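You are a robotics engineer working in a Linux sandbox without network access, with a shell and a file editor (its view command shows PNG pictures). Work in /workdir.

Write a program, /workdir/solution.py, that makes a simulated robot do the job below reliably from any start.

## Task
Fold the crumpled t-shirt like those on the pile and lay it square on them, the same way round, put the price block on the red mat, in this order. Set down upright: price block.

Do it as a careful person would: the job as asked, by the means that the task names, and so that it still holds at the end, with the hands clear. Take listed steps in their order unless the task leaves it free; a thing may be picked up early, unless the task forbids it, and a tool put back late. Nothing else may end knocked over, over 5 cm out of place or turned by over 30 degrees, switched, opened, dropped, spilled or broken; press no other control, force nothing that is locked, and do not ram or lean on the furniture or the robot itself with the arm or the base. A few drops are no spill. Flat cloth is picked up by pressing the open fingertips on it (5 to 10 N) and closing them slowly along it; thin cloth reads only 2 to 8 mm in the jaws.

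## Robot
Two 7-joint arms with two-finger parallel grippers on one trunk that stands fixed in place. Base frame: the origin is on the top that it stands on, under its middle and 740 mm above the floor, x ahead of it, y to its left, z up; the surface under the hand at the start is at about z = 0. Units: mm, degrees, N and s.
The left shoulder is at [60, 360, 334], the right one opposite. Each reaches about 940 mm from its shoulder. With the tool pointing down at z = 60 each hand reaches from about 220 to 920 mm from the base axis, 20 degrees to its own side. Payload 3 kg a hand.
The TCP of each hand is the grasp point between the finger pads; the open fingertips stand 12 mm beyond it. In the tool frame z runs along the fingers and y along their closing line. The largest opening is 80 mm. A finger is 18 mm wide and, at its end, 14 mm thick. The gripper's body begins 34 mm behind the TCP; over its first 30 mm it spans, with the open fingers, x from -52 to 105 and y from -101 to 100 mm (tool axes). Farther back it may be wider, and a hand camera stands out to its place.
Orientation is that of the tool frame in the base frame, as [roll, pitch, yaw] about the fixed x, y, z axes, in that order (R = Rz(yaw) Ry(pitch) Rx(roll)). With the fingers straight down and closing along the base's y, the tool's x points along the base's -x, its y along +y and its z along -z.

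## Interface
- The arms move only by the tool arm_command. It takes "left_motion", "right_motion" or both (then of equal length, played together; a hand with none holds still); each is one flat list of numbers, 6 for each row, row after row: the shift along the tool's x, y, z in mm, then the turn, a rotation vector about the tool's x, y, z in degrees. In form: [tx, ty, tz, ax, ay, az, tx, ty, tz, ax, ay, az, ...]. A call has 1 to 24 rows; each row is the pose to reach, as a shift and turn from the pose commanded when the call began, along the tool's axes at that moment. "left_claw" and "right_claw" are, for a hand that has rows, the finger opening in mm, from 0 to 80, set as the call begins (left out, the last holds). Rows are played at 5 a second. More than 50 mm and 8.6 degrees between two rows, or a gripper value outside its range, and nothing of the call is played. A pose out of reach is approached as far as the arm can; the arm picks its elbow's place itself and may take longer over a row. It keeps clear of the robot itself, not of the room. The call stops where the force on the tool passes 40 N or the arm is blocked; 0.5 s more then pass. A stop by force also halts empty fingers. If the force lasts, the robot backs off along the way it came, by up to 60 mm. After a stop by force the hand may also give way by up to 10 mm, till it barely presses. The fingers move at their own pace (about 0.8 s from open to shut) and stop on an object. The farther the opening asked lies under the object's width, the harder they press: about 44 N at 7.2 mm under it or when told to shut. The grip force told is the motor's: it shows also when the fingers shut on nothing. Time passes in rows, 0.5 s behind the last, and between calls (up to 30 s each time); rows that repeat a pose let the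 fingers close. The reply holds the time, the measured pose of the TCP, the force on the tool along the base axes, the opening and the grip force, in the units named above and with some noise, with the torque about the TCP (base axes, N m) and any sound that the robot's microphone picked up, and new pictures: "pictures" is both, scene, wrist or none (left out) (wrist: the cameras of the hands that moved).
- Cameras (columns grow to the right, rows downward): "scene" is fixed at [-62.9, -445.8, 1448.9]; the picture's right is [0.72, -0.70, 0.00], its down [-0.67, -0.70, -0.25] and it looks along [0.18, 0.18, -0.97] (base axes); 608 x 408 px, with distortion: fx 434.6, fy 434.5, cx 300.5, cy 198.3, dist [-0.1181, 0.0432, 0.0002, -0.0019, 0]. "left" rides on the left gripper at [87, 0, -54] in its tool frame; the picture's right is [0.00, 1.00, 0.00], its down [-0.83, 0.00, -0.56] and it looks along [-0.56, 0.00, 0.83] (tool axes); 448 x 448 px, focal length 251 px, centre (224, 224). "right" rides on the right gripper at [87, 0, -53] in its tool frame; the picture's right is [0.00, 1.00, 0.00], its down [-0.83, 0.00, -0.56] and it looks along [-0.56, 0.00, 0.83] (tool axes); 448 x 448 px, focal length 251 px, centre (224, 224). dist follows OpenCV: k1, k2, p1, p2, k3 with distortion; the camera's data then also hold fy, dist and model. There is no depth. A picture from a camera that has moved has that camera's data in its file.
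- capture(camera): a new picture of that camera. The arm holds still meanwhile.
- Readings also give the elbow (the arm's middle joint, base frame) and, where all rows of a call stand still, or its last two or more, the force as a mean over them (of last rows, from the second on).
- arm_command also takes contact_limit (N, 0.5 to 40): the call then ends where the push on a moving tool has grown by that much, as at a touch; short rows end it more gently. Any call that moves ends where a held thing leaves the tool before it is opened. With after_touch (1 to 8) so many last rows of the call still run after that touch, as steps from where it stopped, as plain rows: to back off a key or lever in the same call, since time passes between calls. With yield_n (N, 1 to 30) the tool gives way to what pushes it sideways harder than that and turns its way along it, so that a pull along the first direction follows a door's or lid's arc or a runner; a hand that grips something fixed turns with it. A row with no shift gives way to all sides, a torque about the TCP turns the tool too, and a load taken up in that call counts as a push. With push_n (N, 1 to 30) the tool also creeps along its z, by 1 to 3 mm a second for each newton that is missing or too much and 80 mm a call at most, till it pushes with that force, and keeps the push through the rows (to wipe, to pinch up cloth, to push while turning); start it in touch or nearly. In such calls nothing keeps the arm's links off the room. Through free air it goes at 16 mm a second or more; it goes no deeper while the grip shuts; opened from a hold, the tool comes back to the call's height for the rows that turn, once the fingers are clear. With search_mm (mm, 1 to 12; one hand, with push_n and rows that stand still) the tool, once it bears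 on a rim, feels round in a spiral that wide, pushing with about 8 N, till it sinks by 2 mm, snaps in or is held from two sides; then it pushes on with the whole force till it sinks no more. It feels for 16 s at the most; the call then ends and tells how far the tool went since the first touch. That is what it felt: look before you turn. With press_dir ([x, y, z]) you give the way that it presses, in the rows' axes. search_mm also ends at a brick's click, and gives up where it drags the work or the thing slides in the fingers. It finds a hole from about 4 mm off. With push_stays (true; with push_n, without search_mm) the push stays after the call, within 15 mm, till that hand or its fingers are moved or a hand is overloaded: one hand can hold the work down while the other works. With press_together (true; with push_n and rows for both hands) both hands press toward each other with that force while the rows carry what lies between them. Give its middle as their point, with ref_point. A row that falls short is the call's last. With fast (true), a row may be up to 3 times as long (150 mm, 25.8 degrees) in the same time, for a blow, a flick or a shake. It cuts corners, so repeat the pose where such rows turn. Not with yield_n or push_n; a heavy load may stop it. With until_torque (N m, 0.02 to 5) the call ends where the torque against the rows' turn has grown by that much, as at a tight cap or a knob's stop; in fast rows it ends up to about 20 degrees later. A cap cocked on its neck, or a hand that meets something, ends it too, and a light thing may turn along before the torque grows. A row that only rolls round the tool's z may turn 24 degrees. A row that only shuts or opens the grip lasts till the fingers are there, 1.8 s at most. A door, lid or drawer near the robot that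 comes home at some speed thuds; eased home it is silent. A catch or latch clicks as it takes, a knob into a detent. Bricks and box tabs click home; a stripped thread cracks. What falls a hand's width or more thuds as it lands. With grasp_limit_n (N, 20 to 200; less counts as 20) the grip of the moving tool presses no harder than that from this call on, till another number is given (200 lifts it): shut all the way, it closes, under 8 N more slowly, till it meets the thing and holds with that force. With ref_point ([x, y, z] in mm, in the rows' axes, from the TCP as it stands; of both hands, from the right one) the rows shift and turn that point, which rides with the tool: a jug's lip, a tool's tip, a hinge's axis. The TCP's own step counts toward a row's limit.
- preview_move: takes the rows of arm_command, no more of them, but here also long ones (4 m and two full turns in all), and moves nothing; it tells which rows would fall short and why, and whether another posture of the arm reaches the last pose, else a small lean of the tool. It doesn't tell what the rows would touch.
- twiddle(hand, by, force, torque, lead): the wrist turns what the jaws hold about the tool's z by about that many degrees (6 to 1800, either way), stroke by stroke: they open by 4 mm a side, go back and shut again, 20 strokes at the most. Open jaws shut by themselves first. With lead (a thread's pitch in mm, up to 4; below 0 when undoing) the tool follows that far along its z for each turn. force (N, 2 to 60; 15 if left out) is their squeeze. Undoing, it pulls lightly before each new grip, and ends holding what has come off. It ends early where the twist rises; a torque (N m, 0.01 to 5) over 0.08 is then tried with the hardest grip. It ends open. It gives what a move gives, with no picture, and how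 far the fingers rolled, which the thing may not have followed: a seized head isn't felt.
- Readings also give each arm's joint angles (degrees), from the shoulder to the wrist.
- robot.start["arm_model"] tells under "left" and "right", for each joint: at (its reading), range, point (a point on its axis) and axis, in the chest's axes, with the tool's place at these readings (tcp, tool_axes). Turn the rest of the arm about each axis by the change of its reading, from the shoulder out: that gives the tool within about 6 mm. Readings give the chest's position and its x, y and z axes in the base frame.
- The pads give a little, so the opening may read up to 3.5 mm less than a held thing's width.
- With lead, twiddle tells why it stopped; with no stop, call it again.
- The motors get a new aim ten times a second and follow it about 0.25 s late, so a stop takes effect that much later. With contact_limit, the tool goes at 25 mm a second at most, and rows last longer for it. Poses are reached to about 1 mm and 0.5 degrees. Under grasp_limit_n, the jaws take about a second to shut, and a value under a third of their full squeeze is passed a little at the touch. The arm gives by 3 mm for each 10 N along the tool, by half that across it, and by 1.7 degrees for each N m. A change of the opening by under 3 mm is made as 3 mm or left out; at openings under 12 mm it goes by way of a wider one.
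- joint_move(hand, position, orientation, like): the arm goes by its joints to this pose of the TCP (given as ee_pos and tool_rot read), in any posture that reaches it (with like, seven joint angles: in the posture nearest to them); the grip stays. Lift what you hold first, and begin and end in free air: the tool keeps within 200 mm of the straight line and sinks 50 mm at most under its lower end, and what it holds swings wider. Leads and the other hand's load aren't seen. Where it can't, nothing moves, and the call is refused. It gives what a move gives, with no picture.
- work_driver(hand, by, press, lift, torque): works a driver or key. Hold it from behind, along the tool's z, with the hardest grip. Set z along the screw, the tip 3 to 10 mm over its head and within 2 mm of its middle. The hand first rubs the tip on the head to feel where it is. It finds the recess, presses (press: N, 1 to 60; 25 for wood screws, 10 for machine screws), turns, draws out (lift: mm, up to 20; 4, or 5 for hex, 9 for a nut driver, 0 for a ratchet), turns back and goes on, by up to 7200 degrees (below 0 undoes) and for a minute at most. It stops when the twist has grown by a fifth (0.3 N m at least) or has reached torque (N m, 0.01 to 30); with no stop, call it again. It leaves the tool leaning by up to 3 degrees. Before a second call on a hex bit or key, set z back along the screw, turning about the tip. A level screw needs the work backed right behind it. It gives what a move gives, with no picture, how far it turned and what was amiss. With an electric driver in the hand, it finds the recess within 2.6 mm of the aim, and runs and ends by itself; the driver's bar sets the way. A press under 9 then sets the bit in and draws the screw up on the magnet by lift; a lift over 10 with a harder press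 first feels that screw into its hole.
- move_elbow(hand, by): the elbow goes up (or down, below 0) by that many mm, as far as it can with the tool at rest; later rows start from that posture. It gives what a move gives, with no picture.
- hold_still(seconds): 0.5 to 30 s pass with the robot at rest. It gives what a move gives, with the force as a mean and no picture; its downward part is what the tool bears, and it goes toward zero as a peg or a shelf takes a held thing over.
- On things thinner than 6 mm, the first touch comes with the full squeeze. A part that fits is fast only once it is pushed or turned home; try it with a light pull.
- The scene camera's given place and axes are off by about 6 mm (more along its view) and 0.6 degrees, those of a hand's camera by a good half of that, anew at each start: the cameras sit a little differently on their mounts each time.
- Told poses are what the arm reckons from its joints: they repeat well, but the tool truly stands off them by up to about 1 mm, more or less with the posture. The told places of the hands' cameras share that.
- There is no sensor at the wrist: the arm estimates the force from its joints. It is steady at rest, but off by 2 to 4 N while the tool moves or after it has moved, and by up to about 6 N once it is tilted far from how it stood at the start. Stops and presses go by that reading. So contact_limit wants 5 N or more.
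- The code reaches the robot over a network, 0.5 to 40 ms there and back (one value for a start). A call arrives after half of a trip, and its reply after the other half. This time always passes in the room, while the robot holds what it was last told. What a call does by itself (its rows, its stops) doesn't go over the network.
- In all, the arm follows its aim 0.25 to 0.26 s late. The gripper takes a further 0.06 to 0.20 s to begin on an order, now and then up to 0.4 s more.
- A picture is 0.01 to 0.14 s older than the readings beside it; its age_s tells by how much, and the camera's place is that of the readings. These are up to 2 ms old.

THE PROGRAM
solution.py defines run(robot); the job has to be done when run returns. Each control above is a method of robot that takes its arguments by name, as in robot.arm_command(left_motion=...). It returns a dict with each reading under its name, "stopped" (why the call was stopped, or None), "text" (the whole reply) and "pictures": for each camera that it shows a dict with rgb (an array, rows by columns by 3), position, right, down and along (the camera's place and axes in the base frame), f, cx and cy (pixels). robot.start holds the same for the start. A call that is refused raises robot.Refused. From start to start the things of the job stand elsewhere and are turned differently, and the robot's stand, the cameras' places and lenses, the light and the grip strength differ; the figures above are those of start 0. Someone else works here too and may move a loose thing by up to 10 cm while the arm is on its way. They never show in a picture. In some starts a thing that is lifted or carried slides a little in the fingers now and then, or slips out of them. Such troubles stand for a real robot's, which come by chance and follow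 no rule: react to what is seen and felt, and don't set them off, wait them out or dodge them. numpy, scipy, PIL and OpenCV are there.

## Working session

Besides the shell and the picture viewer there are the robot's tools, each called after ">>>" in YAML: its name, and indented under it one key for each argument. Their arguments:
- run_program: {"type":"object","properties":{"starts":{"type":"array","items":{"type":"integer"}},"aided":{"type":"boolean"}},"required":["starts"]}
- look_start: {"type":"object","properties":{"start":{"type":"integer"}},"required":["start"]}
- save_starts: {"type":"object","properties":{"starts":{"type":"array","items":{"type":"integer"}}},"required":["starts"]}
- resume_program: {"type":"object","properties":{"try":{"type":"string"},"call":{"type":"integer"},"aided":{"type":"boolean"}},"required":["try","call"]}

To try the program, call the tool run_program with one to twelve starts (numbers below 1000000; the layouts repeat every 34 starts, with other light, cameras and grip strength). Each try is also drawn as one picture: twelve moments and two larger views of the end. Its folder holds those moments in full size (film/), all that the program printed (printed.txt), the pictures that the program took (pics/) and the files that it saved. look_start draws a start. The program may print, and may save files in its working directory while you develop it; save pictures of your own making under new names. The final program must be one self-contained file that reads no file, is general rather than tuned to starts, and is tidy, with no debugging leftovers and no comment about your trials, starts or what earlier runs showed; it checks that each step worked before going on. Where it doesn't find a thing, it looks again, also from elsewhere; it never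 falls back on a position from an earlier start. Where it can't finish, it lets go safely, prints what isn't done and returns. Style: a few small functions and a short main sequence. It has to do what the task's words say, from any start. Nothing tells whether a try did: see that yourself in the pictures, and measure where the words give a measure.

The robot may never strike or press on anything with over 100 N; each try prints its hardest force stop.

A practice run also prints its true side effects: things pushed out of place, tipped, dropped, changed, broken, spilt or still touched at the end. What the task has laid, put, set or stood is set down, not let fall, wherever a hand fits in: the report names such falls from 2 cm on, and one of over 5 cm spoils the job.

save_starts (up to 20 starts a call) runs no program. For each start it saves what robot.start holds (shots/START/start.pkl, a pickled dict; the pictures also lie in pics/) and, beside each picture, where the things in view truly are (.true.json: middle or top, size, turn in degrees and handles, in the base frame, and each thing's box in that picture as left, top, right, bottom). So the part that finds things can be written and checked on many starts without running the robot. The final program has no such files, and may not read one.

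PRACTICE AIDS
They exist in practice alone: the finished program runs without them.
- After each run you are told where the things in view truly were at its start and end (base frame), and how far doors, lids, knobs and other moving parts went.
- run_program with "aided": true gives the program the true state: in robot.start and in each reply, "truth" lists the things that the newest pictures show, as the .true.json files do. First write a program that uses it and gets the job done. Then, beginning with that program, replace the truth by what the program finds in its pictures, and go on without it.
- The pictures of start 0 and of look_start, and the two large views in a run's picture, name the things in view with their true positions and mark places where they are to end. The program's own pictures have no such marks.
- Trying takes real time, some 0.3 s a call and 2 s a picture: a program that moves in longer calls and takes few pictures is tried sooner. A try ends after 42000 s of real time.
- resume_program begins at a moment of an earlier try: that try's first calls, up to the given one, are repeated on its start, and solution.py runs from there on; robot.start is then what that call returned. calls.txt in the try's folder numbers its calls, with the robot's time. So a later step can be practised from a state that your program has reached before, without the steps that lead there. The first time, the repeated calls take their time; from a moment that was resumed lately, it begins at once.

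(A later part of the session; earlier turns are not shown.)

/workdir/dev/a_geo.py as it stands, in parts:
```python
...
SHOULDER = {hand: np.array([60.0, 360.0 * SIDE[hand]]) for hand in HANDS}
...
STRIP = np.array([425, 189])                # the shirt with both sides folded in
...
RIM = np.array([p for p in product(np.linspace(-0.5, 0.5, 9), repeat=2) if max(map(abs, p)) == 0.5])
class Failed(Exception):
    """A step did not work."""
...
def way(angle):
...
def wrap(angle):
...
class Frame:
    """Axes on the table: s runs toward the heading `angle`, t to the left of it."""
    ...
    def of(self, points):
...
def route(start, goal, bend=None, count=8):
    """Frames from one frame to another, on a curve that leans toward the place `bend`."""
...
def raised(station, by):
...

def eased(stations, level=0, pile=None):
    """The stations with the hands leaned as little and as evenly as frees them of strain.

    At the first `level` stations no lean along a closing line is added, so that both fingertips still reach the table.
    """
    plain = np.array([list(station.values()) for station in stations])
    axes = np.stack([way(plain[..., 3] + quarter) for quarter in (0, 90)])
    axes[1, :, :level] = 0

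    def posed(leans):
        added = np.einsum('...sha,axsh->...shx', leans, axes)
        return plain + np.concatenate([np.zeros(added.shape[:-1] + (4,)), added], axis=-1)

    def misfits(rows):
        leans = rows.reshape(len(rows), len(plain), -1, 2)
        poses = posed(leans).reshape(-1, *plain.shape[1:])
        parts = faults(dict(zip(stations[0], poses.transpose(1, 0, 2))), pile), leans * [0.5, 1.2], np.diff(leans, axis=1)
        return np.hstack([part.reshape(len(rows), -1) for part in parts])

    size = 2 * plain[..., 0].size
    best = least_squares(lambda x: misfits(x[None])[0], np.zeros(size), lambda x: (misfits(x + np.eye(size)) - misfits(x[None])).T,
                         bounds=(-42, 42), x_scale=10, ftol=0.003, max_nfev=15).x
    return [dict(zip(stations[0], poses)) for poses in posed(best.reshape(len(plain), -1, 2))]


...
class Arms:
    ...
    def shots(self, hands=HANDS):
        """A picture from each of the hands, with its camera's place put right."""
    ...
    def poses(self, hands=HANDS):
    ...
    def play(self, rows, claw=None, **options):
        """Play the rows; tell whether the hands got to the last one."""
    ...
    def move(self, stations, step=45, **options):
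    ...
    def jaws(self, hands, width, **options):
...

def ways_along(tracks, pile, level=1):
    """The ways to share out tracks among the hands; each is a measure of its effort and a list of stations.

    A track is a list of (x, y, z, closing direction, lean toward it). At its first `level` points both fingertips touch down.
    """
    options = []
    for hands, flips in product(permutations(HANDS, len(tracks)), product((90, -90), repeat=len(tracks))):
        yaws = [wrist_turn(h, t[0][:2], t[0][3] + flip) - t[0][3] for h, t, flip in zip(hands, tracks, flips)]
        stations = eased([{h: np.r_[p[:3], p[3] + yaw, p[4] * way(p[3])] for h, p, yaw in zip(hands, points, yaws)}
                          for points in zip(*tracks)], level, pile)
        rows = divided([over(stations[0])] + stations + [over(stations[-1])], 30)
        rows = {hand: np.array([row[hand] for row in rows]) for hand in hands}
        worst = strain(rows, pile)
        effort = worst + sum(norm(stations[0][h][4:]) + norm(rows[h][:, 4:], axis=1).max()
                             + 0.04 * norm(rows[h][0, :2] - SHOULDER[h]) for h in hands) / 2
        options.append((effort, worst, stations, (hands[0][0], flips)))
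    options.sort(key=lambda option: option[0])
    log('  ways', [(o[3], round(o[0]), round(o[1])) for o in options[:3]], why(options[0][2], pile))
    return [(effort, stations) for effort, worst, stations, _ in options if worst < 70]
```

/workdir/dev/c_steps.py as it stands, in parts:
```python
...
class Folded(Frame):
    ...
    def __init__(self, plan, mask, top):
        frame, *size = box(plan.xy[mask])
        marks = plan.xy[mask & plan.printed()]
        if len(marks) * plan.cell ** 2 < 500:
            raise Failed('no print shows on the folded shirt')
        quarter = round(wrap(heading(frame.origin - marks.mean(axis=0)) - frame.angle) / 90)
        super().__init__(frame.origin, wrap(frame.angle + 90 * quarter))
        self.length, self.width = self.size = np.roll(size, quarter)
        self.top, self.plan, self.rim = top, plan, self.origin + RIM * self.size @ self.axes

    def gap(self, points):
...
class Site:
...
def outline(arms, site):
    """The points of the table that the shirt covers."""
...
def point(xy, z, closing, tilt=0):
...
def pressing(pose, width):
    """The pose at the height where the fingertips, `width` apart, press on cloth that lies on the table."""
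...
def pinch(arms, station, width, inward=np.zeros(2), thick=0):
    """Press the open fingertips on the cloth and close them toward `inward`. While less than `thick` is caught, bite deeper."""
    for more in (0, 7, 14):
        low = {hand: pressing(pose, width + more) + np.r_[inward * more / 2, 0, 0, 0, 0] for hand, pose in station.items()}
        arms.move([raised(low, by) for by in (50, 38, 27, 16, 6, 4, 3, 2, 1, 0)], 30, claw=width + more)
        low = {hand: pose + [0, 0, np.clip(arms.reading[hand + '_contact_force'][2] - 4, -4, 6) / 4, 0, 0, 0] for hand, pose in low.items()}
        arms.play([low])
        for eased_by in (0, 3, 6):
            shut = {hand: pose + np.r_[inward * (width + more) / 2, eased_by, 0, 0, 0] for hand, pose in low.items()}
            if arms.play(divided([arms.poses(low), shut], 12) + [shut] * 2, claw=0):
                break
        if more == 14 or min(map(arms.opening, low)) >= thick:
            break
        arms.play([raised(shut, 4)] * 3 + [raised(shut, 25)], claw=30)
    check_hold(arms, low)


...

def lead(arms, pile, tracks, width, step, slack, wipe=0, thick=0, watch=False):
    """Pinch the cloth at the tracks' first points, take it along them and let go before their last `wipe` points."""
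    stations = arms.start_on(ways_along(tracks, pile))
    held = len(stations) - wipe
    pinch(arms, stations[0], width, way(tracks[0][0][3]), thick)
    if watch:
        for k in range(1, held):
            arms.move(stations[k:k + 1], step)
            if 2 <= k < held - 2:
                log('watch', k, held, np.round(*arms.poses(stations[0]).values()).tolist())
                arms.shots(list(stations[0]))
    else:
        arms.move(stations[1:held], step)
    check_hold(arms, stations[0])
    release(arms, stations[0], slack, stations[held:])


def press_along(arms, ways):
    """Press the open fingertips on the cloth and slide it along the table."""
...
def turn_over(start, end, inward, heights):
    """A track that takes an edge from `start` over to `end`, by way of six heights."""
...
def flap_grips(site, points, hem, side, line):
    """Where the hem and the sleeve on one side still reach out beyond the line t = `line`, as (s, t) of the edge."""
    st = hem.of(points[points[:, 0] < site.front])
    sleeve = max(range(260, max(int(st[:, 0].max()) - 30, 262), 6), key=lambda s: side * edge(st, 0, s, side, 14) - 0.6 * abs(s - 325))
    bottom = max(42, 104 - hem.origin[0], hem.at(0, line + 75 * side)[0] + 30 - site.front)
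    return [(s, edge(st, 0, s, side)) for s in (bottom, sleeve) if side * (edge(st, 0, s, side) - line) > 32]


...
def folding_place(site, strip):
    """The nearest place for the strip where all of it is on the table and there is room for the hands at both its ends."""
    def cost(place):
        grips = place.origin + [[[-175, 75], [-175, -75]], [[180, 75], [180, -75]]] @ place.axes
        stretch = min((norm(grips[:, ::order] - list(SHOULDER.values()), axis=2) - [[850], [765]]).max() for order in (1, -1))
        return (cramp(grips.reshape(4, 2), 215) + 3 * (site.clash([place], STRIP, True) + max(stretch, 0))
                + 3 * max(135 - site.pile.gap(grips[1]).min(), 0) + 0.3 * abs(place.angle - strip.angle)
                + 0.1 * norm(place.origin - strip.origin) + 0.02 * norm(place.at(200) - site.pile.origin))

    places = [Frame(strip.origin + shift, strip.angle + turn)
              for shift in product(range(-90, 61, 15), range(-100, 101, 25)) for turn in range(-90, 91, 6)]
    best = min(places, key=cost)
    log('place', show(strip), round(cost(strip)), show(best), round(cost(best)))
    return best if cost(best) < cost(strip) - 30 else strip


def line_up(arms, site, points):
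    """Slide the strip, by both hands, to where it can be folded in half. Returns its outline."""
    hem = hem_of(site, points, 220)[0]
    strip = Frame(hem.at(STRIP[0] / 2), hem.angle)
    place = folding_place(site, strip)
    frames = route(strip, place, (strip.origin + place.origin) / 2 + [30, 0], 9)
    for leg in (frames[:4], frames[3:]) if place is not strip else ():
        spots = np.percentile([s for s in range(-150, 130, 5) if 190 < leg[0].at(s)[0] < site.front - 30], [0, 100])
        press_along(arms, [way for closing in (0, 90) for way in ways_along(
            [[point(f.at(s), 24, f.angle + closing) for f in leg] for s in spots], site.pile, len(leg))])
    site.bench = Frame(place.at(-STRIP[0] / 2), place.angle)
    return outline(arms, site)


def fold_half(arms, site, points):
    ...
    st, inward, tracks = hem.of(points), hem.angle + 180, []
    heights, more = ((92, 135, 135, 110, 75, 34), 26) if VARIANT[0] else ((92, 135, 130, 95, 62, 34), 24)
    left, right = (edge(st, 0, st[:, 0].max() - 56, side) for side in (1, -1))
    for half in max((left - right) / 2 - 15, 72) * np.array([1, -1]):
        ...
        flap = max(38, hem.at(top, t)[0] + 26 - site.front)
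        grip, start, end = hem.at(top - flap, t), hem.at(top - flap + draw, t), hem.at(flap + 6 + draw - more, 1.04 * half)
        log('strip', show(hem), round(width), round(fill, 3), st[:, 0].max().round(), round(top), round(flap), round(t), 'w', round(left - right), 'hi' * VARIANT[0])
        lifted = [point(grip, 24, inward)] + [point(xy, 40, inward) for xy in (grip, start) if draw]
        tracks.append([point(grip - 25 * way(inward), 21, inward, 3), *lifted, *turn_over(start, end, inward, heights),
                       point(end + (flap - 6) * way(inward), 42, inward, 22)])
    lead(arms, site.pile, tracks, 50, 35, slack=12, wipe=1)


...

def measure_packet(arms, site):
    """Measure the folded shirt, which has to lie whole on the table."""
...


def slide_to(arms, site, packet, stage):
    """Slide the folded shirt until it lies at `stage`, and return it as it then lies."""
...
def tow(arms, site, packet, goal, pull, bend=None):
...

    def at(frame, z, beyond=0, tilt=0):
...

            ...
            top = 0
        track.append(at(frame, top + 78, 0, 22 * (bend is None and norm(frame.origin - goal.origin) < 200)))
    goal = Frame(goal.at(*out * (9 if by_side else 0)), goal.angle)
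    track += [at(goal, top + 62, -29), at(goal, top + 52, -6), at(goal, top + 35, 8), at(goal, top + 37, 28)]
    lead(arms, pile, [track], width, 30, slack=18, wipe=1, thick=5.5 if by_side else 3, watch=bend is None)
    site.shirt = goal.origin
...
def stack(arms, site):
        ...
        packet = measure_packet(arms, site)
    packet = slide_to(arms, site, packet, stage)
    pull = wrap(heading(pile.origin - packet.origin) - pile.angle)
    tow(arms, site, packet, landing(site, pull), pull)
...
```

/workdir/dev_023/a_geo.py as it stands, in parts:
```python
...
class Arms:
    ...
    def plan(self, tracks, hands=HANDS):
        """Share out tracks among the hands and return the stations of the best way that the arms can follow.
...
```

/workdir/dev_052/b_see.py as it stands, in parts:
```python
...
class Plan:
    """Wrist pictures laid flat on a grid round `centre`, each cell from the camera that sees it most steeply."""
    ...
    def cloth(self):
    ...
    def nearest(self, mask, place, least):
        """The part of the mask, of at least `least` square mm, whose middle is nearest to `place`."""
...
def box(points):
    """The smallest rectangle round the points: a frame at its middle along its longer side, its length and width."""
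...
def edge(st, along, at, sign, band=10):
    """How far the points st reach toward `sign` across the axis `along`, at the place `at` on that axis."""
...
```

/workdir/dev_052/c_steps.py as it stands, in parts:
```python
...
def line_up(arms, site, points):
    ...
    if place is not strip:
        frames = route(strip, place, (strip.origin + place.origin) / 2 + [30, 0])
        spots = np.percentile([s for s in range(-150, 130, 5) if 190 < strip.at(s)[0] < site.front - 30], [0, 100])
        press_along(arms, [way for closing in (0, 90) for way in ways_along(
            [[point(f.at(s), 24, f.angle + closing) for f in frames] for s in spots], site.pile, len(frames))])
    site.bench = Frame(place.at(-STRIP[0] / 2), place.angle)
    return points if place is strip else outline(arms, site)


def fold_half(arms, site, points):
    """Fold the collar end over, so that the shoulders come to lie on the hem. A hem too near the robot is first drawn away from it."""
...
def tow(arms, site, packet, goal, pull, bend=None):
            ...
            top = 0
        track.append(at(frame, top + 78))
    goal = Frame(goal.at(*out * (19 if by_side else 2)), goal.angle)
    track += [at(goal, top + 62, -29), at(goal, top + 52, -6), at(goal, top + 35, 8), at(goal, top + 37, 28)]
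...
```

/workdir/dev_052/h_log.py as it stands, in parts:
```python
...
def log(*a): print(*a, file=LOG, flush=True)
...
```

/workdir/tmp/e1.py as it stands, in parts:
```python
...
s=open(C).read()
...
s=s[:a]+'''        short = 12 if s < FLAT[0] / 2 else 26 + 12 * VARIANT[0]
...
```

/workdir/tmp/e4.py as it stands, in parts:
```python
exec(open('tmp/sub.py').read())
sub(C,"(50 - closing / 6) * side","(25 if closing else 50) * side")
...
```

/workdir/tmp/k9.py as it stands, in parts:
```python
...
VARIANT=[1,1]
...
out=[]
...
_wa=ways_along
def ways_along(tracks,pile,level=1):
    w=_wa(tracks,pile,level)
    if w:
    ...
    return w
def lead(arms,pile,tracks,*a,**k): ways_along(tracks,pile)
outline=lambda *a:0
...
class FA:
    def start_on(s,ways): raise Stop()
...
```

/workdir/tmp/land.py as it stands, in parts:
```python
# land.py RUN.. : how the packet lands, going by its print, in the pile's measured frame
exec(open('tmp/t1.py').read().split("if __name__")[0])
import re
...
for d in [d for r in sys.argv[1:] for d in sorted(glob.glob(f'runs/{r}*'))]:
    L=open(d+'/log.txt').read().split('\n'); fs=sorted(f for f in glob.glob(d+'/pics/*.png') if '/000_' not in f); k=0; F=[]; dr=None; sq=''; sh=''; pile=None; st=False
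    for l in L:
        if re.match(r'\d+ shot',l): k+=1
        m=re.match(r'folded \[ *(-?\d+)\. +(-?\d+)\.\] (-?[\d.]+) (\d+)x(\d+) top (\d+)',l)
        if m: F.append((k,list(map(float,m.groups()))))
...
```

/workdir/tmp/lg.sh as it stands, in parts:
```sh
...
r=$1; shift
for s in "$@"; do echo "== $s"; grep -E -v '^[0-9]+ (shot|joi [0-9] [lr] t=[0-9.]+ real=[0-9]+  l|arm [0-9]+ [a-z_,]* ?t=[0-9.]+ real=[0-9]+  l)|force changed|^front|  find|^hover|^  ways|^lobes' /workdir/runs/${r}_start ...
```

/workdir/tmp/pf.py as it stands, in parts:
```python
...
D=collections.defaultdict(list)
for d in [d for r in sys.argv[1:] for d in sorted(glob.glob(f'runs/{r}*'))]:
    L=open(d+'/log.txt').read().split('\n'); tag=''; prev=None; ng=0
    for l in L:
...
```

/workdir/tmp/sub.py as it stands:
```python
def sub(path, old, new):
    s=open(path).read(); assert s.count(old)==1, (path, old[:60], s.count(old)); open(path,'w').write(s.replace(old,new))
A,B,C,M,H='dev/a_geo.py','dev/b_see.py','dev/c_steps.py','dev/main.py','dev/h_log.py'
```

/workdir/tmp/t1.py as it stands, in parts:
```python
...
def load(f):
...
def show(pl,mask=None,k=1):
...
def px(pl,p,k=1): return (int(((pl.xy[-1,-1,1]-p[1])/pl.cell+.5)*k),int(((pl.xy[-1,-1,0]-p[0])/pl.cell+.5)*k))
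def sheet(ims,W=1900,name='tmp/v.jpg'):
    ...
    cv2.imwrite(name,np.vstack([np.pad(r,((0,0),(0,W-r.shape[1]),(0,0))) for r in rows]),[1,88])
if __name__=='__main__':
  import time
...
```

View /workdir/tmp/v.jpg

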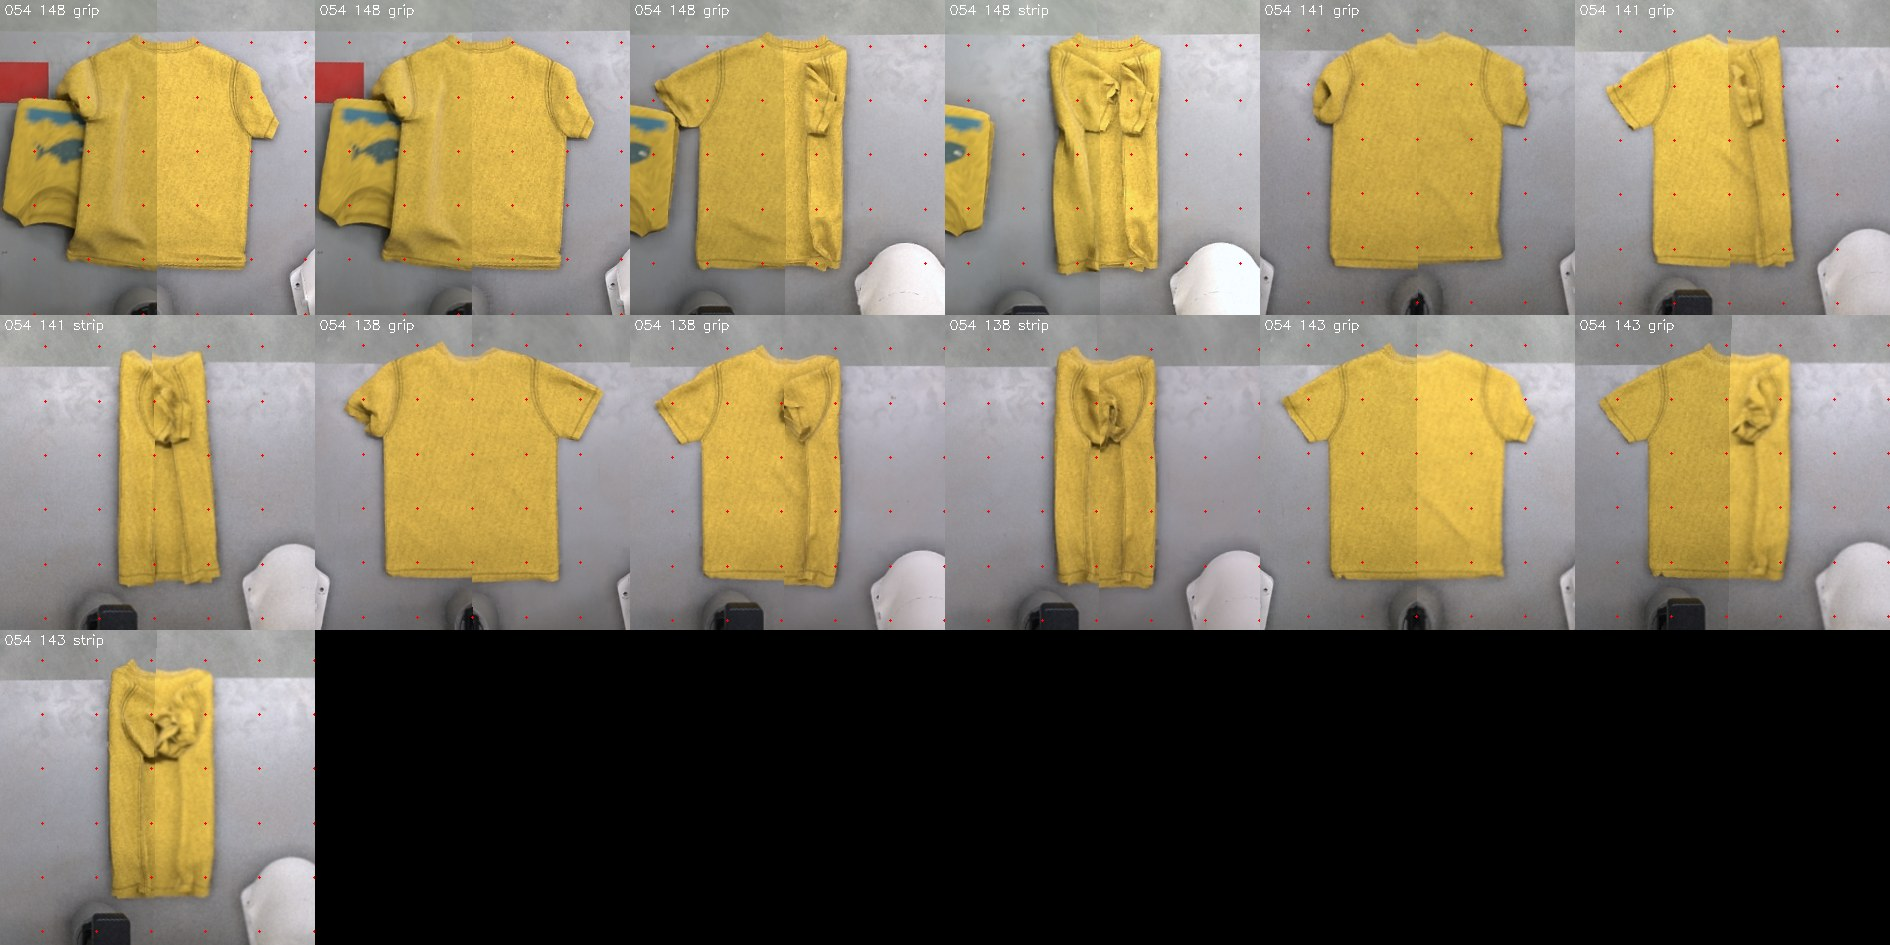

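```bash
cd /workdir; cat > tmp/wt.py <<'E'
# wt.py RUN : along the last tow: way left, and the angle from the grip to the true neck / hem, against that before the pinch
exec(open('tmp/t1.py').read().split("if __name__")[0])
import re
ims=[]
for d in [d for r in sys.argv[1:] for d in sorted(glob.glob(f'runs/{r}*'))]:
    L=open(d+'/log.txt').read().split('\n'); fs=sorted(f for f in glob.glob(d+'/pics/*.png') if '/000_' not in f); k=0; F=[]; T=None; o=[]; w=None; pile=None; on=False
    for l in L:
        m=re.match(r'\d+ shot \w+ (.*)',l)
        if m:
            k+=1; t=eval(m.group(1)); T=t[0] if t else T
            if w is not None:
                g=np.array(w[:2]); left=(PF.at(*grip)-g)@way(PF.angle+pull); f=Frame(g,PF.angle+pull)
                q=[f.of(np.array(p[:2]))[1]-r for p,r in zip((T[1],*T[0][:2]),ref)]
                o.append('%d:%s%s'%(left,np.round(q).astype(int).tolist(),'' if t else '?')); 
                if 60<left<150: im=cv2.resize(cv2.imread(fs[k-1]),(320,320)); cv2.putText(im,'%s %d pull %d'%(d[14:],left,pull),(4,14),0,.45,(255,255,255),1); ims.append(im)
                w=None
        m=re.match(r'folded \[ *(-?\d+)\. +(-?\d+)\.\] (-?[\d.]+)',l)
        if m: F.append(list(map(float,m.groups())))
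        if l.startswith('stage') and pile is None: pile=F[-2]; PF=Frame(pile[:2],pile[2])
        if l.startswith('landing'): on=True; aim=np.array(list(map(float,re.findall(r'-?\d+',l)[:2])))
        if l.startswith('draw') and on:
            v=list(map(float,re.findall(r'-?\d+',l))); pull=v[0]; grip=np.array(v[1:3]); pk=Frame(F[-1][:2],F[-1][2]); f=Frame(pk.at(*grip),pk.angle+pull); ref=[f.of(np.array(p[:2]))[1] for p in (T[1],*T[0][:2])]; arm=[int(f.of(np.array(p[:2]))[0]) for p in (T[1],*T[0][:2])]; grip=grip+aim
        if l.startswith('watch'): w=eval(l[l.index('['):])
        if l.startswith('square'):
            f=Frame(PF.at(*grip),PF.angle+pull); o.append('end %s'%np.round([f.of(np.array(p[:2]))[1]-r for p,r in zip((T[1],*T[0][:2]),ref)]).astype(int).tolist())
    if o: print(d[14:],int(pull),arm,' '.join(o).replace(', ',','))
sheet(ims,1920)
E
python3 tmp/wt.py 054
```

```text
137 -152 [-178, -174, -144] 332:[1,2,2] 267:[-5,-4,-3] 178:[-11,-11,-9] 89:[-17,-12,-15] 29:[-11,-11,-10] end [-6,-9,-8]
138 132 [-165, -122, -171] 339:[-22,-15,-24] 272:[-27,-20,-30] 181:[-37,-25,-41] 90:[-26,-25,-40] 28:[-29,-26,-30] end [-28,-23,-27]
141 -85 [-33, -89, -12] 273:[-7,6,2] 197:[-14,2,-1] 98:[-7,-6,-7] 20:[-8,-5,-8] end [-2,0,-5]
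143 137 [-175, -127, -167] 362:[-14,-10,-14] 310:[-12,-9,-12] 233:[-22,-17,-23] 155:[-27,-22,-29] 77:[-19,-21,-19] 29:[-25,-26,-22] end [-26,-21,-18]
145 -72 [-22, -67, -6] 287:[-3,-3,1] 233:[-5,-3,2] 156:[-8,1,0] 77:[-2,7,3] 20:[3,7,6] end [9,11,13]
148 -103 [-90, -129, -41] 302:[-6,-2,-6] 245:[-9,-4,-8] 163:[-12,-9,-8] 82:[-1,-9,-9] 20:[-5,-16,-7] end [1,-10,-2]
149 -147 [-192, -186, -142] 339:[5,5,6] 274:[5,5,4] 183:[11,11,8] 90:[6,5,-9] 28:[2,1,-6] end [7,3,-2]
150 -107 [-87, -92, -38] 274:[-1,0,-3] 225:[-1,0,-3] 150:[-3,-2,-6] 74:[-7,-5,-5] 19:[-1,-1,-5] end [5,2,0]
151 -148 [-180, -186, -147] 334:[2,0,0] 269:[-6,-7,-6] 179:[-17,-19,-14] 89:[-27,-26,-27] 28:[-28,-33,-29] end [-17,-26,-23]
152 -151 [-171, -179, -149] 323:[-9,-8,-7] 261:[-14,-13,-14] 173:[-23,-23,-21] 86:[-31,-28,-29] 29:[-32,-33,-35] end [-28,-31,-32]
154 -167 [-174, -164, -156] 302:[10,10,9] 245:[16,15,13] 163:[10,10,7] 81:[-1,2,-1] 28:[0,3,-3] end [4,8,0]
```

View /workdir/tmp/v.jpg

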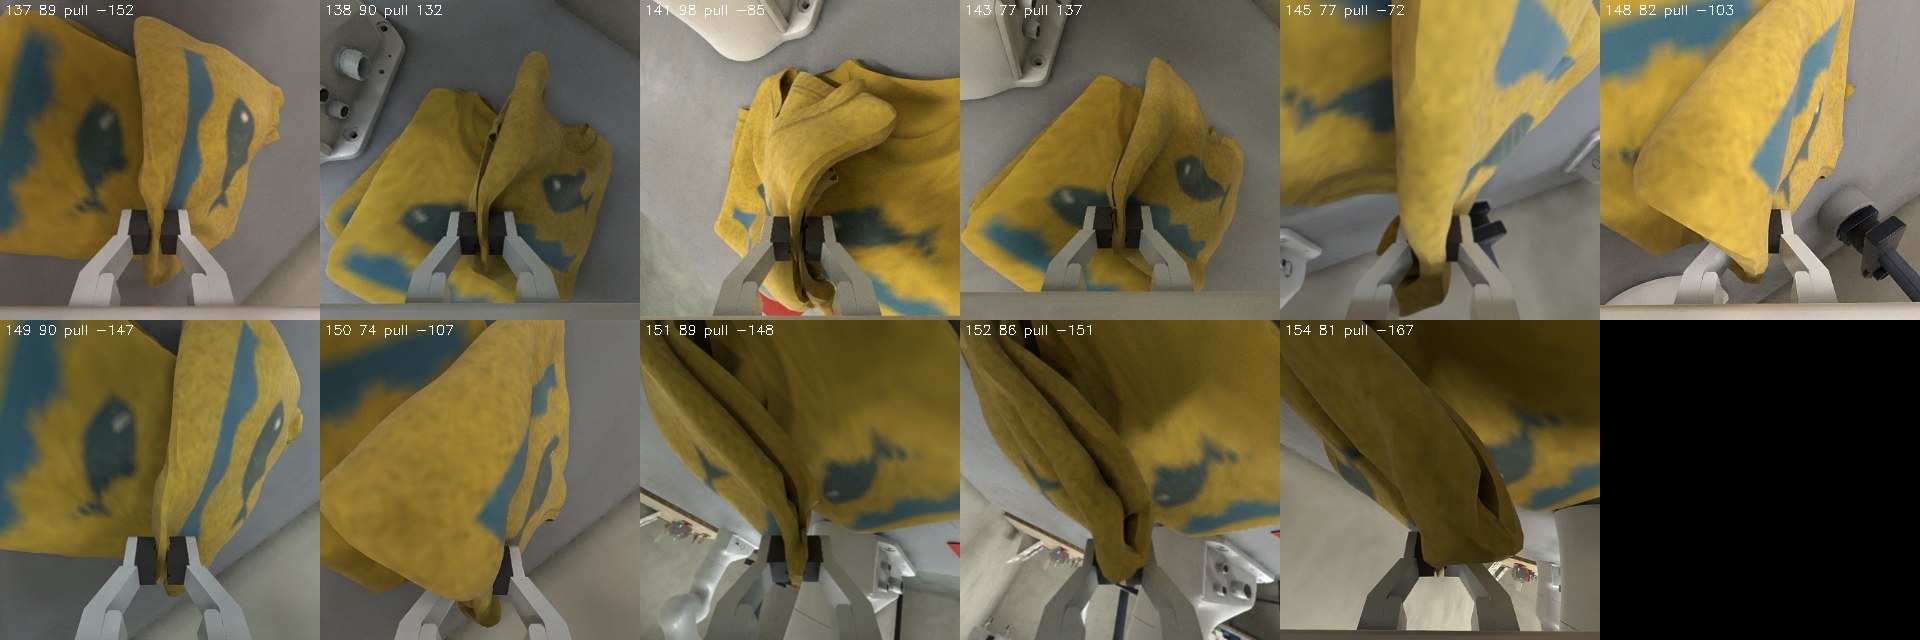

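```bash
cd /workdir; python3 - <<'E'
import re,glob,numpy as np
way=lambda a:np.array([np.cos(np.radians(a)),np.sin(np.radians(a))])
for d in sorted(glob.glob('runs/054*')):
    W=[np.array(eval(l[l.index('['):])) for l in open(d+'/log.txt') if l.startswith('watch')]
    if not W: continue
    v=W[-1][:2]-W[1][:2]; a=np.degrees(np.arctan2(v[1],v[0])); 
    print(d[14:],'dir',int(a),'yaw-dir',int((W[1][3]-a+180)%360-180),'lean left',[int(w[4:]@way(a+90)) for w in W],'fwd',[int(w[4:]@way(a)) for w in W],W[-1][:2])
E
grep -h "^stage False" runs/054_start1{37,49,51,52,54}/log.txt runs/053_start1{36,39,47}/log.txt
```

```text
137 dir -118 yaw-dir 88 lean left [-7, -11, -16, -16, -16] fwd [0, 0, -22, -21, -1] [ 266. -562.]
138 dir -61 yaw-dir 95 lean left [-12, -21, -34, -42, -41] fwd [2, 3, -13, -11, 9] [102. 525.]
141 dir 116 yaw-dir -87 lean left [35, 30, 22, 19] fwd [-1, -24, -23, -2] [144. 633.]
143 dir -60 yaw-dir 93 lean left [-8, -12, -20, -32, -37, -38] fwd [0, 1, 1, -18, -20, 2] [191. 512.]
145 dir 86 yaw-dir 89 lean left [5, 8, 12, 20, 21] fwd [0, 0, -20, -18, 3] [230. 130.]
148 dir 70 yaw-dir 88 lean left [3, 1, 0, 1, 0] fwd [-6, -1, -22, -22, 0] [283. 194.]
149 dir -116 yaw-dir 89 lean left [-3, -3, -3, -3, -1] fwd [0, 0, -22, -21, 0] [ 306. -616.]
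150 dir -121 yaw-dir 89 lean left [0, -1, -1, -1, -1] fwd [0, 0, -21, -21, 0] [ 335. -574.]
151 dir -134 yaw-dir -91 lean left [-7, -12, -19, -20, -21] fwd [0, 0, -21, -22, -1] [ 232. -564.]
152 dir -153 yaw-dir -89 lean left [-8, -12, -19, -22, -22] fwd [0, 0, -21, -22, 0] [ 185. -593.]
154 dir 161 yaw-dir -88 lean left [-9, -14, -23, -32, -32] fwd [0, 1, -18, -18, 2] [ 148. -580.]
stage False [ 462. -191.] 33.3 0 (np.float64(-152.5), 0)
stage False [ 503. -224.] 29.5 4 (np.float64(-147.5), 0)
stage False [ 525. -257.] 12.7 4 (np.float64(-147.5), 0)
stage False [ 546. -414.] -2.7 0 (np.float64(-152.5), 0)
stage False [ 509. -693.] -31.7 11 (np.float64(-167.5), 0)
stage False [ 529. -225.] 2.4 15 (np.float64(-132.5), 0)
stage False [ 522. -283.] -19.3 25 (np.float64(-112.5), 0)
stage False [ 545. -251.] 4.8 11 (np.float64(-142.5), 1)
```

```bash
cd /workdir; python3 - <<'E'
exec(open('tmp/sub.py').read())
sub(C, "    heights, more = ((92, 135, 135, 110, 75, 34), 26) if VARIANT[0] else ((92, 135, 130, 95, 62, 34), 24)\n", "")
sub(C, ", 'hi' * VARIANT[0])", ")")
sub(C, "hem.at(flap + 6 + draw - more, 1.04 * half)", "hem.at(flap - 18 + draw, 1.04 * half)")
sub(C, "*turn_over(start, end, inward, heights),\n                       point(end", "*turn_over(start, end, inward, (92, 135, 133, 103, 68, 34)),\n                       point(end")
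sub(C, '''        low = {hand: pose + [0, 0, np.clip(arms.reading[hand + '_contact_force'][2] - 4, -4, 6) / 4, 0, 0, 0] for hand, pose in low.items()}
        arms.play([low])
        for eased_by in (0, 3, 6):
''', '''        excess = {hand: np.clip(arms.reading[hand + '_contact_force'][2] - 4, -4, 8) for hand in low}
        arms.play([{hand: pose + [0, 0, excess[hand] / 4, 0, 0, 0] for hand, pose in arms.poses(low).items()}])
        low = arms.poses(low)
        for eased_by in (0, 3, 6):
''')
sub(C, '''    if watch:
        for k in range(1, held):
            arms.move(stations[k:k + 1], step)
            if 2 <= k < held - 2:
                log('watch', k, held, np.round(*arms.poses(stations[0]).values()).tolist())
                arms.shots(list(stations[0]))
    else:
        arms.move(stations[1:held], step)
''', '''    log('leans', [round(p[4:] @ way(tracks[0][0][3] - 90)) for station in stations for p in station.values()] if steady > 1 else '')
    arms.move(stations[1:held], step)
''')
sub(C, "slack, wipe=0, thick=0, watch=False):", "slack, wipe=0, thick=0, steady=1):")
sub(C, "    stations = arms.start_on(ways_along(tracks, pile))\n    held", "    stations = arms.start_on(ways_along(tracks, pile, steady=steady))\n    held")
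sub(C, "thick=5.5 if by_side else 3, watch=bend is None)", "thick=5.5 if by_side else 3, steady=12)")
sub(C, "        track.append(at(frame, top + 78, 0, 22 * (bend is None and norm(frame.origin - goal.origin) < 200)))\n", "        track.append(at(frame, top + 78))\n")
sub(A, "def eased(stations, level=0, pile=None):", "def eased(stations, level=0, pile=None, steady=1):")
sub(A, "leans * [0.5, 1.2], np.diff(leans, axis=1)\n", "leans * [0.5, 1.2], np.diff(leans, axis=1) * [steady, 1]\n")
sub(A, "so that both fingertips still reach the table.\n", "so that both fingertips still reach the table.\n    The more `steady`, the less the lean across that line changes; such a change twists the cloth in the jaws.\n")
sub(A, "def ways_along(tracks, pile, level=1):", "def ways_along(tracks, pile, level=1, steady=1):")
sub(A, "for points in zip(*tracks)], level, pile)", "for points in zip(*tracks)], level, pile, steady)")
sub(C, '''    bottom = max(42, 104 - hem.origin[0], hem.at(0, line + 75 * side)[0] + 30 - site.front)
''', '''    bottom = min(range(42, 100, 4), key=lambda s: max(0, 104 - hem.at(s)[0]) + max(0, hem.at(s, line + 75 * side)[0] + 30 - site.front)
                 + max(0, 205 - min(norm(hem.at(s, line + 70 * side) - foot) for foot in SHOULDER.values())))
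''')
E
sed -n 40,70p tmp/k9.py
```

```text
            try: f(FA(),*a)
            except Stop: pass
            if name[0] in steps: print(n,name,' | '.join(out).replace('np.float64','').replace('  ',' ')[:900])
    heap_lobes=lambda a,p:(np.array([site.floor.origin]),[(0,site.floor.at(0,t)) for t in (108,-108)])
    go('open',open_out,site,np.array([site.floor.origin]),[site.floor.at(0,t)-site.floor.origin for t in (108,-108)])
    go('flat',lay_flat,site,pts(Frame(site.floor.at(-105),site.floor.angle),[(0,160),(150,160),(150,240),(230,240),(230,-240),(150,-240),(150,-160),(0,-160)],F))
    site.draped=overlap(site,b)>0
    side=-1
    go('side1',fold_side,site,pts(b,poly(1,1),F),b,side,side*86)
    go('line',draw_aside,site,b,side); b=site.bench
    go('side2',fold_side,site,pts(b,[(0,161),(275,161),(290,215),(345,260),(395,165),(425,65),(437,50)]+[(s,-t) for s,t in sidep(0)[::-1]],F),b,-side,-side*86)
    site.heavy=HEAVY
    if F<450: go('line',line_up,site,pts(b,poly(0,0),F)); b=site.bench
    go('half',fold_half,site,pts(b,poly(0,0),F))
    state=[fold(b.at(100+max(0,215-b.origin[0])*(abs(b.angle)<25)),b.angle+180)]; site.shirt=state[0].origin
    def measure_folded(arms,c,beside=None):
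        if state: return state.pop(0)
        return fold(c,last_goal[0].angle)
    last_goal=[]; _tow=globals().get('_tow',tow)
    def tow(arms,pile,packet,goal,*a): last_goal[:]=[goal]; _tow(arms,pile,packet,goal,*a)
    go('tow',stack,site)
```

```bash
cd /workdir; python3 - <<'E'
exec(open('tmp/sub.py').read())
K='tmp/k9.py'
sub(K,"def ways_along(tracks,pile,level=1):\n    w=_wa(tracks,pile,level)","def ways_along(tracks,pile,level=1,steady=1):\n    w=_wa(tracks,pile,level,steady)\n    if w and steady>1: out.append('LEAN %s'%[round(p[4:]@way(tracks[0][0][3]-90)) for s in w[0][1] for p in s.values()])")
sub(K,"def lead(arms,pile,tracks,*a,**k): ways_along(tracks,pile)","def lead(arms,pile,tracks,*a,**k): ways_along(tracks,pile,1,k.get('steady',1))")
E
for n in "0 3 6" "11 15 16" "18 2 7" "5 9 27"; do python3 tmp/k9.py t $n > tmp/o_$(echo $n|tr -d ' ').txt & done; wait; cat tmp/o_036.txt tmp/o_111516.txt tmp/o_1827.txt tmp/o_5927.txt | sed -E 's/^([0-9]+) tow.*\| (draw[^|]*\|[^|]*\| LEAN[^|]*\|[^|]*)$/\1 \2/' | sed 's/, /,/g' | cut -c1-330; nproc
```

```text
0 draw -132 [-51. -61.] 61 | e/w 35 10 | LEAN [-15,-16,-16,-16,-16,-16,-16,-16,-16,-16] | lean 16 j2 -19 gap 3
3 draw -112 [-19. -49.] 66 | e/w 27 5 | LEAN [-12,-12,-13,-13,-13,-13,-13,-13,-13,-13] | lean 13 j2 -19 gap 0
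6 draw -148 [-79. -57.] 56 | e/w 41 9 | LEAN [-23,-23,-23,-23,-23,-23,-24,-24,-24,-24] | lean 23 j2 -19 gap 11
11 draw -132 [-51. -61.] 61 | e/w 30 8 | LEAN [-13,-13,-13,-13,-13,-13,-13,-13,-13,-13] | lean 13 j2 -18 gap 4
15 draw -142 [-71. -61.] 66 | e/w 35 9 | LEAN [-17,-17,-17,-17,-18,-18,-18,-18,-18,-18,-18] | lean 18 j2 -18 gap 16
16 draw -138 [-60. -61.] 65 | e/w 34 9 | LEAN [-16,-16,-16,-16,-17,-17,-17,-17,-17,-17] | lean 17 j2 -18 gap 11
18 draw -168 [-79. -25.] 51 | e/w 59 16 | LEAN [-28,-29,-29,-29,-29,-29,-30,-30,-30,-30] | lean 30 j2 -18 gap 7
2 draw 132 [-65. 61.] 61 | e/w 81 23 | LEAN [-40,-40,-40,-41,-41,-41,-41,-42,-42,-42] | lean 43 j2 -11 gap 21
7 draw 142 [-79. 51.] 58 | e/w 56 12 | LEAN [-31,-31,-32,-32,-32,-32,-33,-33,-33,-33,-33] | lean 33 j2 -18 gap 19
5 draw -82 [ 3. -49.] 62 | e/w 52 14 | LEAN [30,30,30,30,30,30,30,30,29] | lean 30 j2 -11 gap 6
9 draw -87 [ -0. -49.] 62 | e/w 37 9 | LEAN [15,15,15,15,15,15,16,16,16] | lean 16 j2 -19 gap 10
27 draw 132 [-65. 61.] 61 | e/w 34 7 | LEAN [-16,-16,-16,-16,-17,-17,-17,-17,-17,-17] | lean 17 j2 -19 gap 10
2
```

```bash
cd /workdir; cat > tmp/tk.py <<'E'
exec(open('tmp/t1.py').read().split("if __name__")[0])
import re
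ims=[]
for d in [d for r in sys.argv[1:] for d in sorted(glob.glob(f'runs/{r}*'))]:
    L=open(d+'/log.txt').read().split('\n'); fs=sorted(f for f in glob.glob(d+'/pics/*.png') if '/000_' not in f); k=0; F=[]; sel=[]
    for l in L:
        if re.match(r'\d+ shot',l): k+=1
        m=re.match(r'folded \[ *(-?\d+)\. +(-?\d+)\.\] (-?[\d.]+) (\d+)x(\d+) top (\d+)',l)
        if m: F.append((k,list(map(float,m.groups()))))
        if l.startswith('stage False'): sel=[F[-1]]
        if l.startswith('landing'): sel.append(F[-1])
    o=[]
    for k0,v in sel:
        P=[load(f) for f in fs[k0-2:k0]]; pl=Plan(P,np.array(v[:2]),170,z=v[5]-8); pk=Frame(v[:2],v[2])
        mask=pl.nearest(pl.cloth()&(abs(pk.of(pl.xy))<np.array(v[3:5])/2+6).all(2),pk.origin,15000)
        f,a,b=box(pl.xy[ndimage.distance_transform_edt(mask)*2>=50]); q=round(wrap(pk.angle-f.angle)/90); f=Frame(f.origin,f.angle+90*q); size=np.roll((a,b),q)+98
        st=f.of(pl.xy[mask]); out=abs(st[:,1])-size[1]/2; i=out.argmax(); o.append('%dx%d %+d out %d at %s'%(*size,wrap(f.angle-pk.angle),out[i],st[i].round().astype(int)))
        if out[i]>8:
            im=cv2.resize(show(pl),(310,310)); cv2.polylines(im,[np.int32([np.array(px(pl,f.at(*size/2*c)))*310/170 for c in ((1,1),(1,-1),(-1,-1),(-1,1))])],True,(0,0,255),1); cv2.putText(im,'%s out %d'%(d[5:].replace('_start',' '),out[i]),(4,14),0,.45,(255,255,255),1); ims.append(im)
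    if any(int(re.search(r'out (-?\d+)',x).group(1))>6 for x in o): print(d[5:].replace('_start',' '),' | '.join(o))
sheet(ims,1920)
E
python3 tmp/tk.py 051 052 053 054
```

```text
051 111 182x181 +3 out 7 at [ 58 -98] | 176x184 +0 out 4 at [ 60 -97]
051 133 212x191 +0 out 7 at [ -11 -104] | 226x207 -1 out 6 at [ -15 -111]
053 142 210x200 -2 out 7 at [ 72 107] | 210x206 +0 out 0 at [ 82 103]
054 148 209x207 +2 out 8 at [ 11 112] | 215x207 +0 out 8 at [ 10 113]
```

View /workdir/tmp/v.jpg

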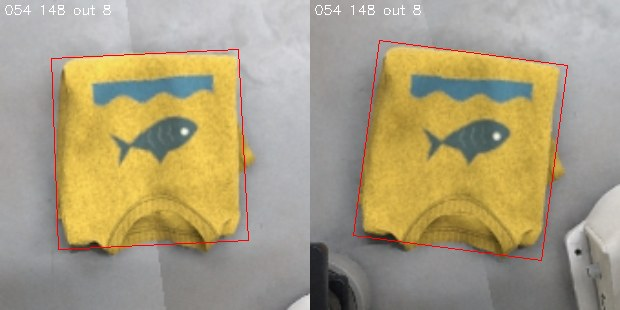

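```bash
cd /workdir; grep -A22 "^place" runs/054_start156/log.txt | grep -v " shot " | sed -E 's/  */ /g;s/ real=[0-9]*//' | cut -c1-200; grep -A3 "^place" runs/053_start129/log.txt | cut -c1-200; cat runs/05[1-4]_*/log.txt | grep "^  ways" | python3 -c "
import sys,re,numpy as np
v=[int(re.search(r'\)\), \d+, (\d+)\)',l).group(1)) for l in sys.stdin]; print(len(v),np.percentile(v,[50,90,99]),sorted(v)[-14:])"
```

```text
place [ 286. -125.] -0.5 492 [286. -25.] 89.5 46
 ways [(('l', (-90, -90)), 141, 59), (('l', (90, 90)), 143, 69), (('l', (-90, 90)), 146, 74)] row 3/14 [('arms.h+', 46), ('r:j6', 31), ('arms.h0', 14)] [[191, -124, 24, -90, 0, -23], [336, -125, 24, -
 ways [(('l', (-90, -90)), 58, 5), (('l', (-90, 90)), 64, 12), (('l', (90, 90)), 70, 17)] 
129 joi 0 r t=247.4 l(268 37 400) F0 o79.9 j-27,2,134,-3 r(330 -640 480) F0 o79.9 j-37,0,135,-11
130 joi 0 l t=250.8 l(194 -92 124) F0 o79.9 j9,0,143,-6 r(330 -639 480) F0 o79.9 j-37,0,135,-11
131 joi 0 r t=255.0 l(195 -92 124) F0 o79.9 j9,0,143,-6 r(363 -125 124) F1 o79.9 j6,14,143,15
133 arm 7 t=257.0 l(191 -124 24) F-1 o79.9 j28,-5,135,-16 r(336 -125 24) F1 o79.6 j21,14,146,16
134 arm 9 push_n t=259.4 l(192 -124 16) F10 o79.9 j29,-5,134,-16 r(333 -125 18) F10 o79.6 j21,14,146,15
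135 arm 6 push_n t=261.1 l(220 -139 18) F7 o79.9 j33,-15,127,-8 r(342 -60 18) F15 o79.9 j27,13,135,-3
136 arm 5 t=262.8 l(193 -91 93) F0 o79.9 j16,-28,141,3 r(363 -46 93) F0 o79.9 j18,15,132,0
 ways [(('r', (-90, -90)), 149, 48), (('r', (90, -90)), 155, 67), (('r', (-90, 90)), 155, 47)] row 5/20 [('arms.h+', 35), ('r:j4', 31), ('l:table.cam', 5)] [[191, -158, 24, -57, -23, 35], [333, -65, 2
 ways [(('r', (-90, 90)), 87, 24), (('r', (90, 90)), 116, 46), (('r', (-90, -90)), 158, 72)] 
137 joi 0 r t=268.1 l(193 -91 93) F0 o79.9 j16,-28,141,3 r(330 -640 480) F2 o79.9 j-37,0,135,-11
138 joi 0 l t=274.4 l(346 -57 124) F-2 o79.9 j20,35,132,39 r(330 -640 480) F2 o79.9 j-37,0,135,-11
139 joi 0 r t=278.4 l(346 -57 124) F-3 o79.9 j20,35,132,38 r(178 -167 124) F-1 o79.9 j-11,-10,166,11
141 arm 7 t=283.1 l(334 -65 24) F0 o79.9 j34,31,132,11 r(192 -159 24) F-1 o79.9 j-40,113,165,81
142 arm 9 push_n t=285.4 l(331 -68 18) F9 o79.9 j35,30,131,10 r(190 -159 17) F10 o79.6 j-40,115,164,84
143 arm 10 push_n t=286.8 STOP row 5 (right hand): the arm was blocked (forearm on the other arm); th l(334 -40 18) F2 o79.9 j31,29,138,16 r(212 -165 18) F4 o79.6 j-44,115,161,73
 ['the left forearm leant on something, up to 34 N', 'hardest press of base, trunk or arm so far: 38 N']
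144 arm 1 t=287.6 l(334 -39 18) F1 o79.9 j31,29,138,16 r(212 -165 18) F4 o79.6 j-44,115,161,73
 ['hardest press of base, trunk or arm so far: 38 N']
145 arm 3 t=288.3 STOP row 1 (left hand): the arm was blocked (arm near the other arm); the c l(335 -39 18) F-1 o79.9 j31,29,138,16 r(212 -165 18) F3 o79.9 j-43,115,161,73
 ['hardest press of base, trunk or arm so far: 38 N']
place [ 276. -124.] 3.5 340 [276. -24.] 69.5 40
  ways [(('l', (-90, -90)), 113, 24), (('l', (90, -90)), 116, 24), (('l', (90, 90)), 118, 40)] 
  ways [(('r', (90, 90)), 81, 26), (('r', (-90, 90)), 84, 26), (('r', (-90, -90)), 91, 19)] row 3/22 [('r:j4', 25), ('arms.h2', 5), ('l:table.cam', 2)] [[191, -129, 24, 184, -4, 0], [386, -118, 24, -1
97 joi 0 l t=187.2 real=1610  l(388 -118 124) F-1 o79.8 j37,19,99,17 r(267 -265 400) F1 o80.0 j-53,7,151,-9
572 [ 6.   25.   46.58] [39, 39, 39, 39, 39, 42, 46, 46, 48, 48, 59, 75, 77, 78]
```

```bash
cd /workdir; python3 - <<'E'
exec(open('tmp/sub.py').read())
sub(C, '''    frames = route(strip, place, (strip.origin + place.origin) / 2 + [30, 0], 9)
    for leg in (frames[:4], frames[3:]) if place is not strip else ():
        spots = np.percentile([s for s in range(-150, 130, 5) if 190 < leg[0].at(s)[0] < site.front - 30], [0, 100])
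        press_along(arms, [way for closing in (0, 90) for way in ways_along(
            [[point(f.at(s), 24, f.angle + closing) for f in leg] for s in spots], site.pile, len(leg))])
    site.bench = Frame(place.at(-STRIP[0] / 2), place.angle)
    return outline(arms, site)
''', '''    frames = route(strip, place, (strip.origin + place.origin) / 2 + [30, 0])
    spots = np.percentile([s for s in range(-150, 130, 5) if 190 < strip.at(s)[0] < site.front - 30], [0, 100])
    if np.ptp(spots) < 165:
        raise Failed('the table is too narrow for both hands to turn the shirt')
    press_along(arms, [way for closing in (0, 90) for way in ways_along(
        [[point(f.at(s), 24, f.angle + closing) for f in frames] for s in spots], site.pile, len(frames))])
    site.bench = Frame(place.at(-STRIP[0] / 2), place.angle)
    return outline(arms, site)
''')
sub(C, "    return best if cost(best) < cost(strip) - 30 else strip\n", "    return best\n")
sub(C, '''def measure_packet(arms, site):''', '''def tuck_in(arms, site, packet):
    """Push back a sleeve that peeps out at a side of the folded shirt. Returns the shirt as it then lies."""
    st = packet.of(packet.points)
    for side in (1, -1):
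        reaches = {s: edge(st, 0, s, side, 4) for s in range(-60, 61, 6)}
        s, flank = max(reaches, key=lambda s: side * reaches[s]), np.median(list(reaches.values()))
        log('peep', side, s, round(side * (reaches[s] - flank)))
        if side * (reaches[s] - flank) > 11:
            track = [point(packet.at(s, t + side * by), 22, packet.angle) for t, by in ((reaches[s], 22), (flank, 3), (flank, 20))]
            stations = arms.start_on(ways_along([track], site.pile, len(track)))
            low = [raised({hand: pressing(pose, 10) for hand, pose in station.items()}, 2) for station in stations]
            arms.move([raised(low[0], 40), raised(low[0], 15), *low, raised(low[-1], 60)], 15, claw=10)
            arms.jaws(low[0], 80)
            return measure_packet(arms, site)
    return packet


def measure_packet(arms, site):''')
sub(C, "        self.top, self.plan, self.rim = top, plan, self.origin + RIM * self.size @ self.axes\n", "        self.top, self.plan, self.points, self.rim = top, plan, plan.xy[mask], self.origin + RIM * self.size @ self.axes\n")
sub(C, "    packet = slide_to(arms, site, packet, stage)\n    pull =", "    packet = tuck_in(arms, site, slide_to(arms, site, packet, stage))\n    pull =")
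E
cat > tmp/tk2.py <<'E'
exec(open('tmp/t1.py').read().split("if __name__")[0])
import re
for d in [d for r in sys.argv[1:] for d in sorted(glob.glob(f'runs/{r}*'))]:
    L=open(d+'/log.txt').read().split('\n'); fs=sorted(f for f in glob.glob(d+'/pics/*.png') if '/000_' not in f); k=0; F=[]; sel=[]
    for l in L:
        if re.match(r'\d+ shot',l): k+=1
        m=re.match(r'folded \[ *(-?\d+)\. +(-?\d+)\.\] (-?[\d.]+) (\d+)x(\d+) top (\d+)',l)
        if m: F.append((k,list(map(float,m.groups()))))
        if l.startswith('landing'): sel.append(F[-1])
    for k0,v in sel:
        P=[load(f) for f in fs[k0-2:k0]]; pl=Plan(P,np.array(v[:2]),170,z=v[5]-8); pk=Frame(v[:2],v[2])
        st=pk.of(pl.xy[pl.nearest(pl.cloth()&(abs(pk.of(pl.xy))<np.array(v[3:5])/2+6).all(2),pk.origin,15000)]); o=[]
        for side in (1,-1):
            r={s:edge(st,0,s,side,4) for s in range(-60,61,6)}; s=max(r,key=lambda s:side*r[s]); o.append((s,round(side*(r[s]-np.median(list(r.values()))))))
        if max(x[1] for x in o)>7: print(d[5:].replace('_start',' '),o,end='; ')
E
python3 tmp/tk2.py 051 052 053 054
```

```text
051 119 [(-48, 8), (30, 6)]; 051 133 [(-24, 1), (-24, 10)]; 052 111 [(-24, 9), (60, 1)]; 052 119 [(-30, 8), (-24, 2)]; 052 133 [(-12, 9), (-24, 1)]; 054 148 [(6, 16), (18, 1)]; 
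```

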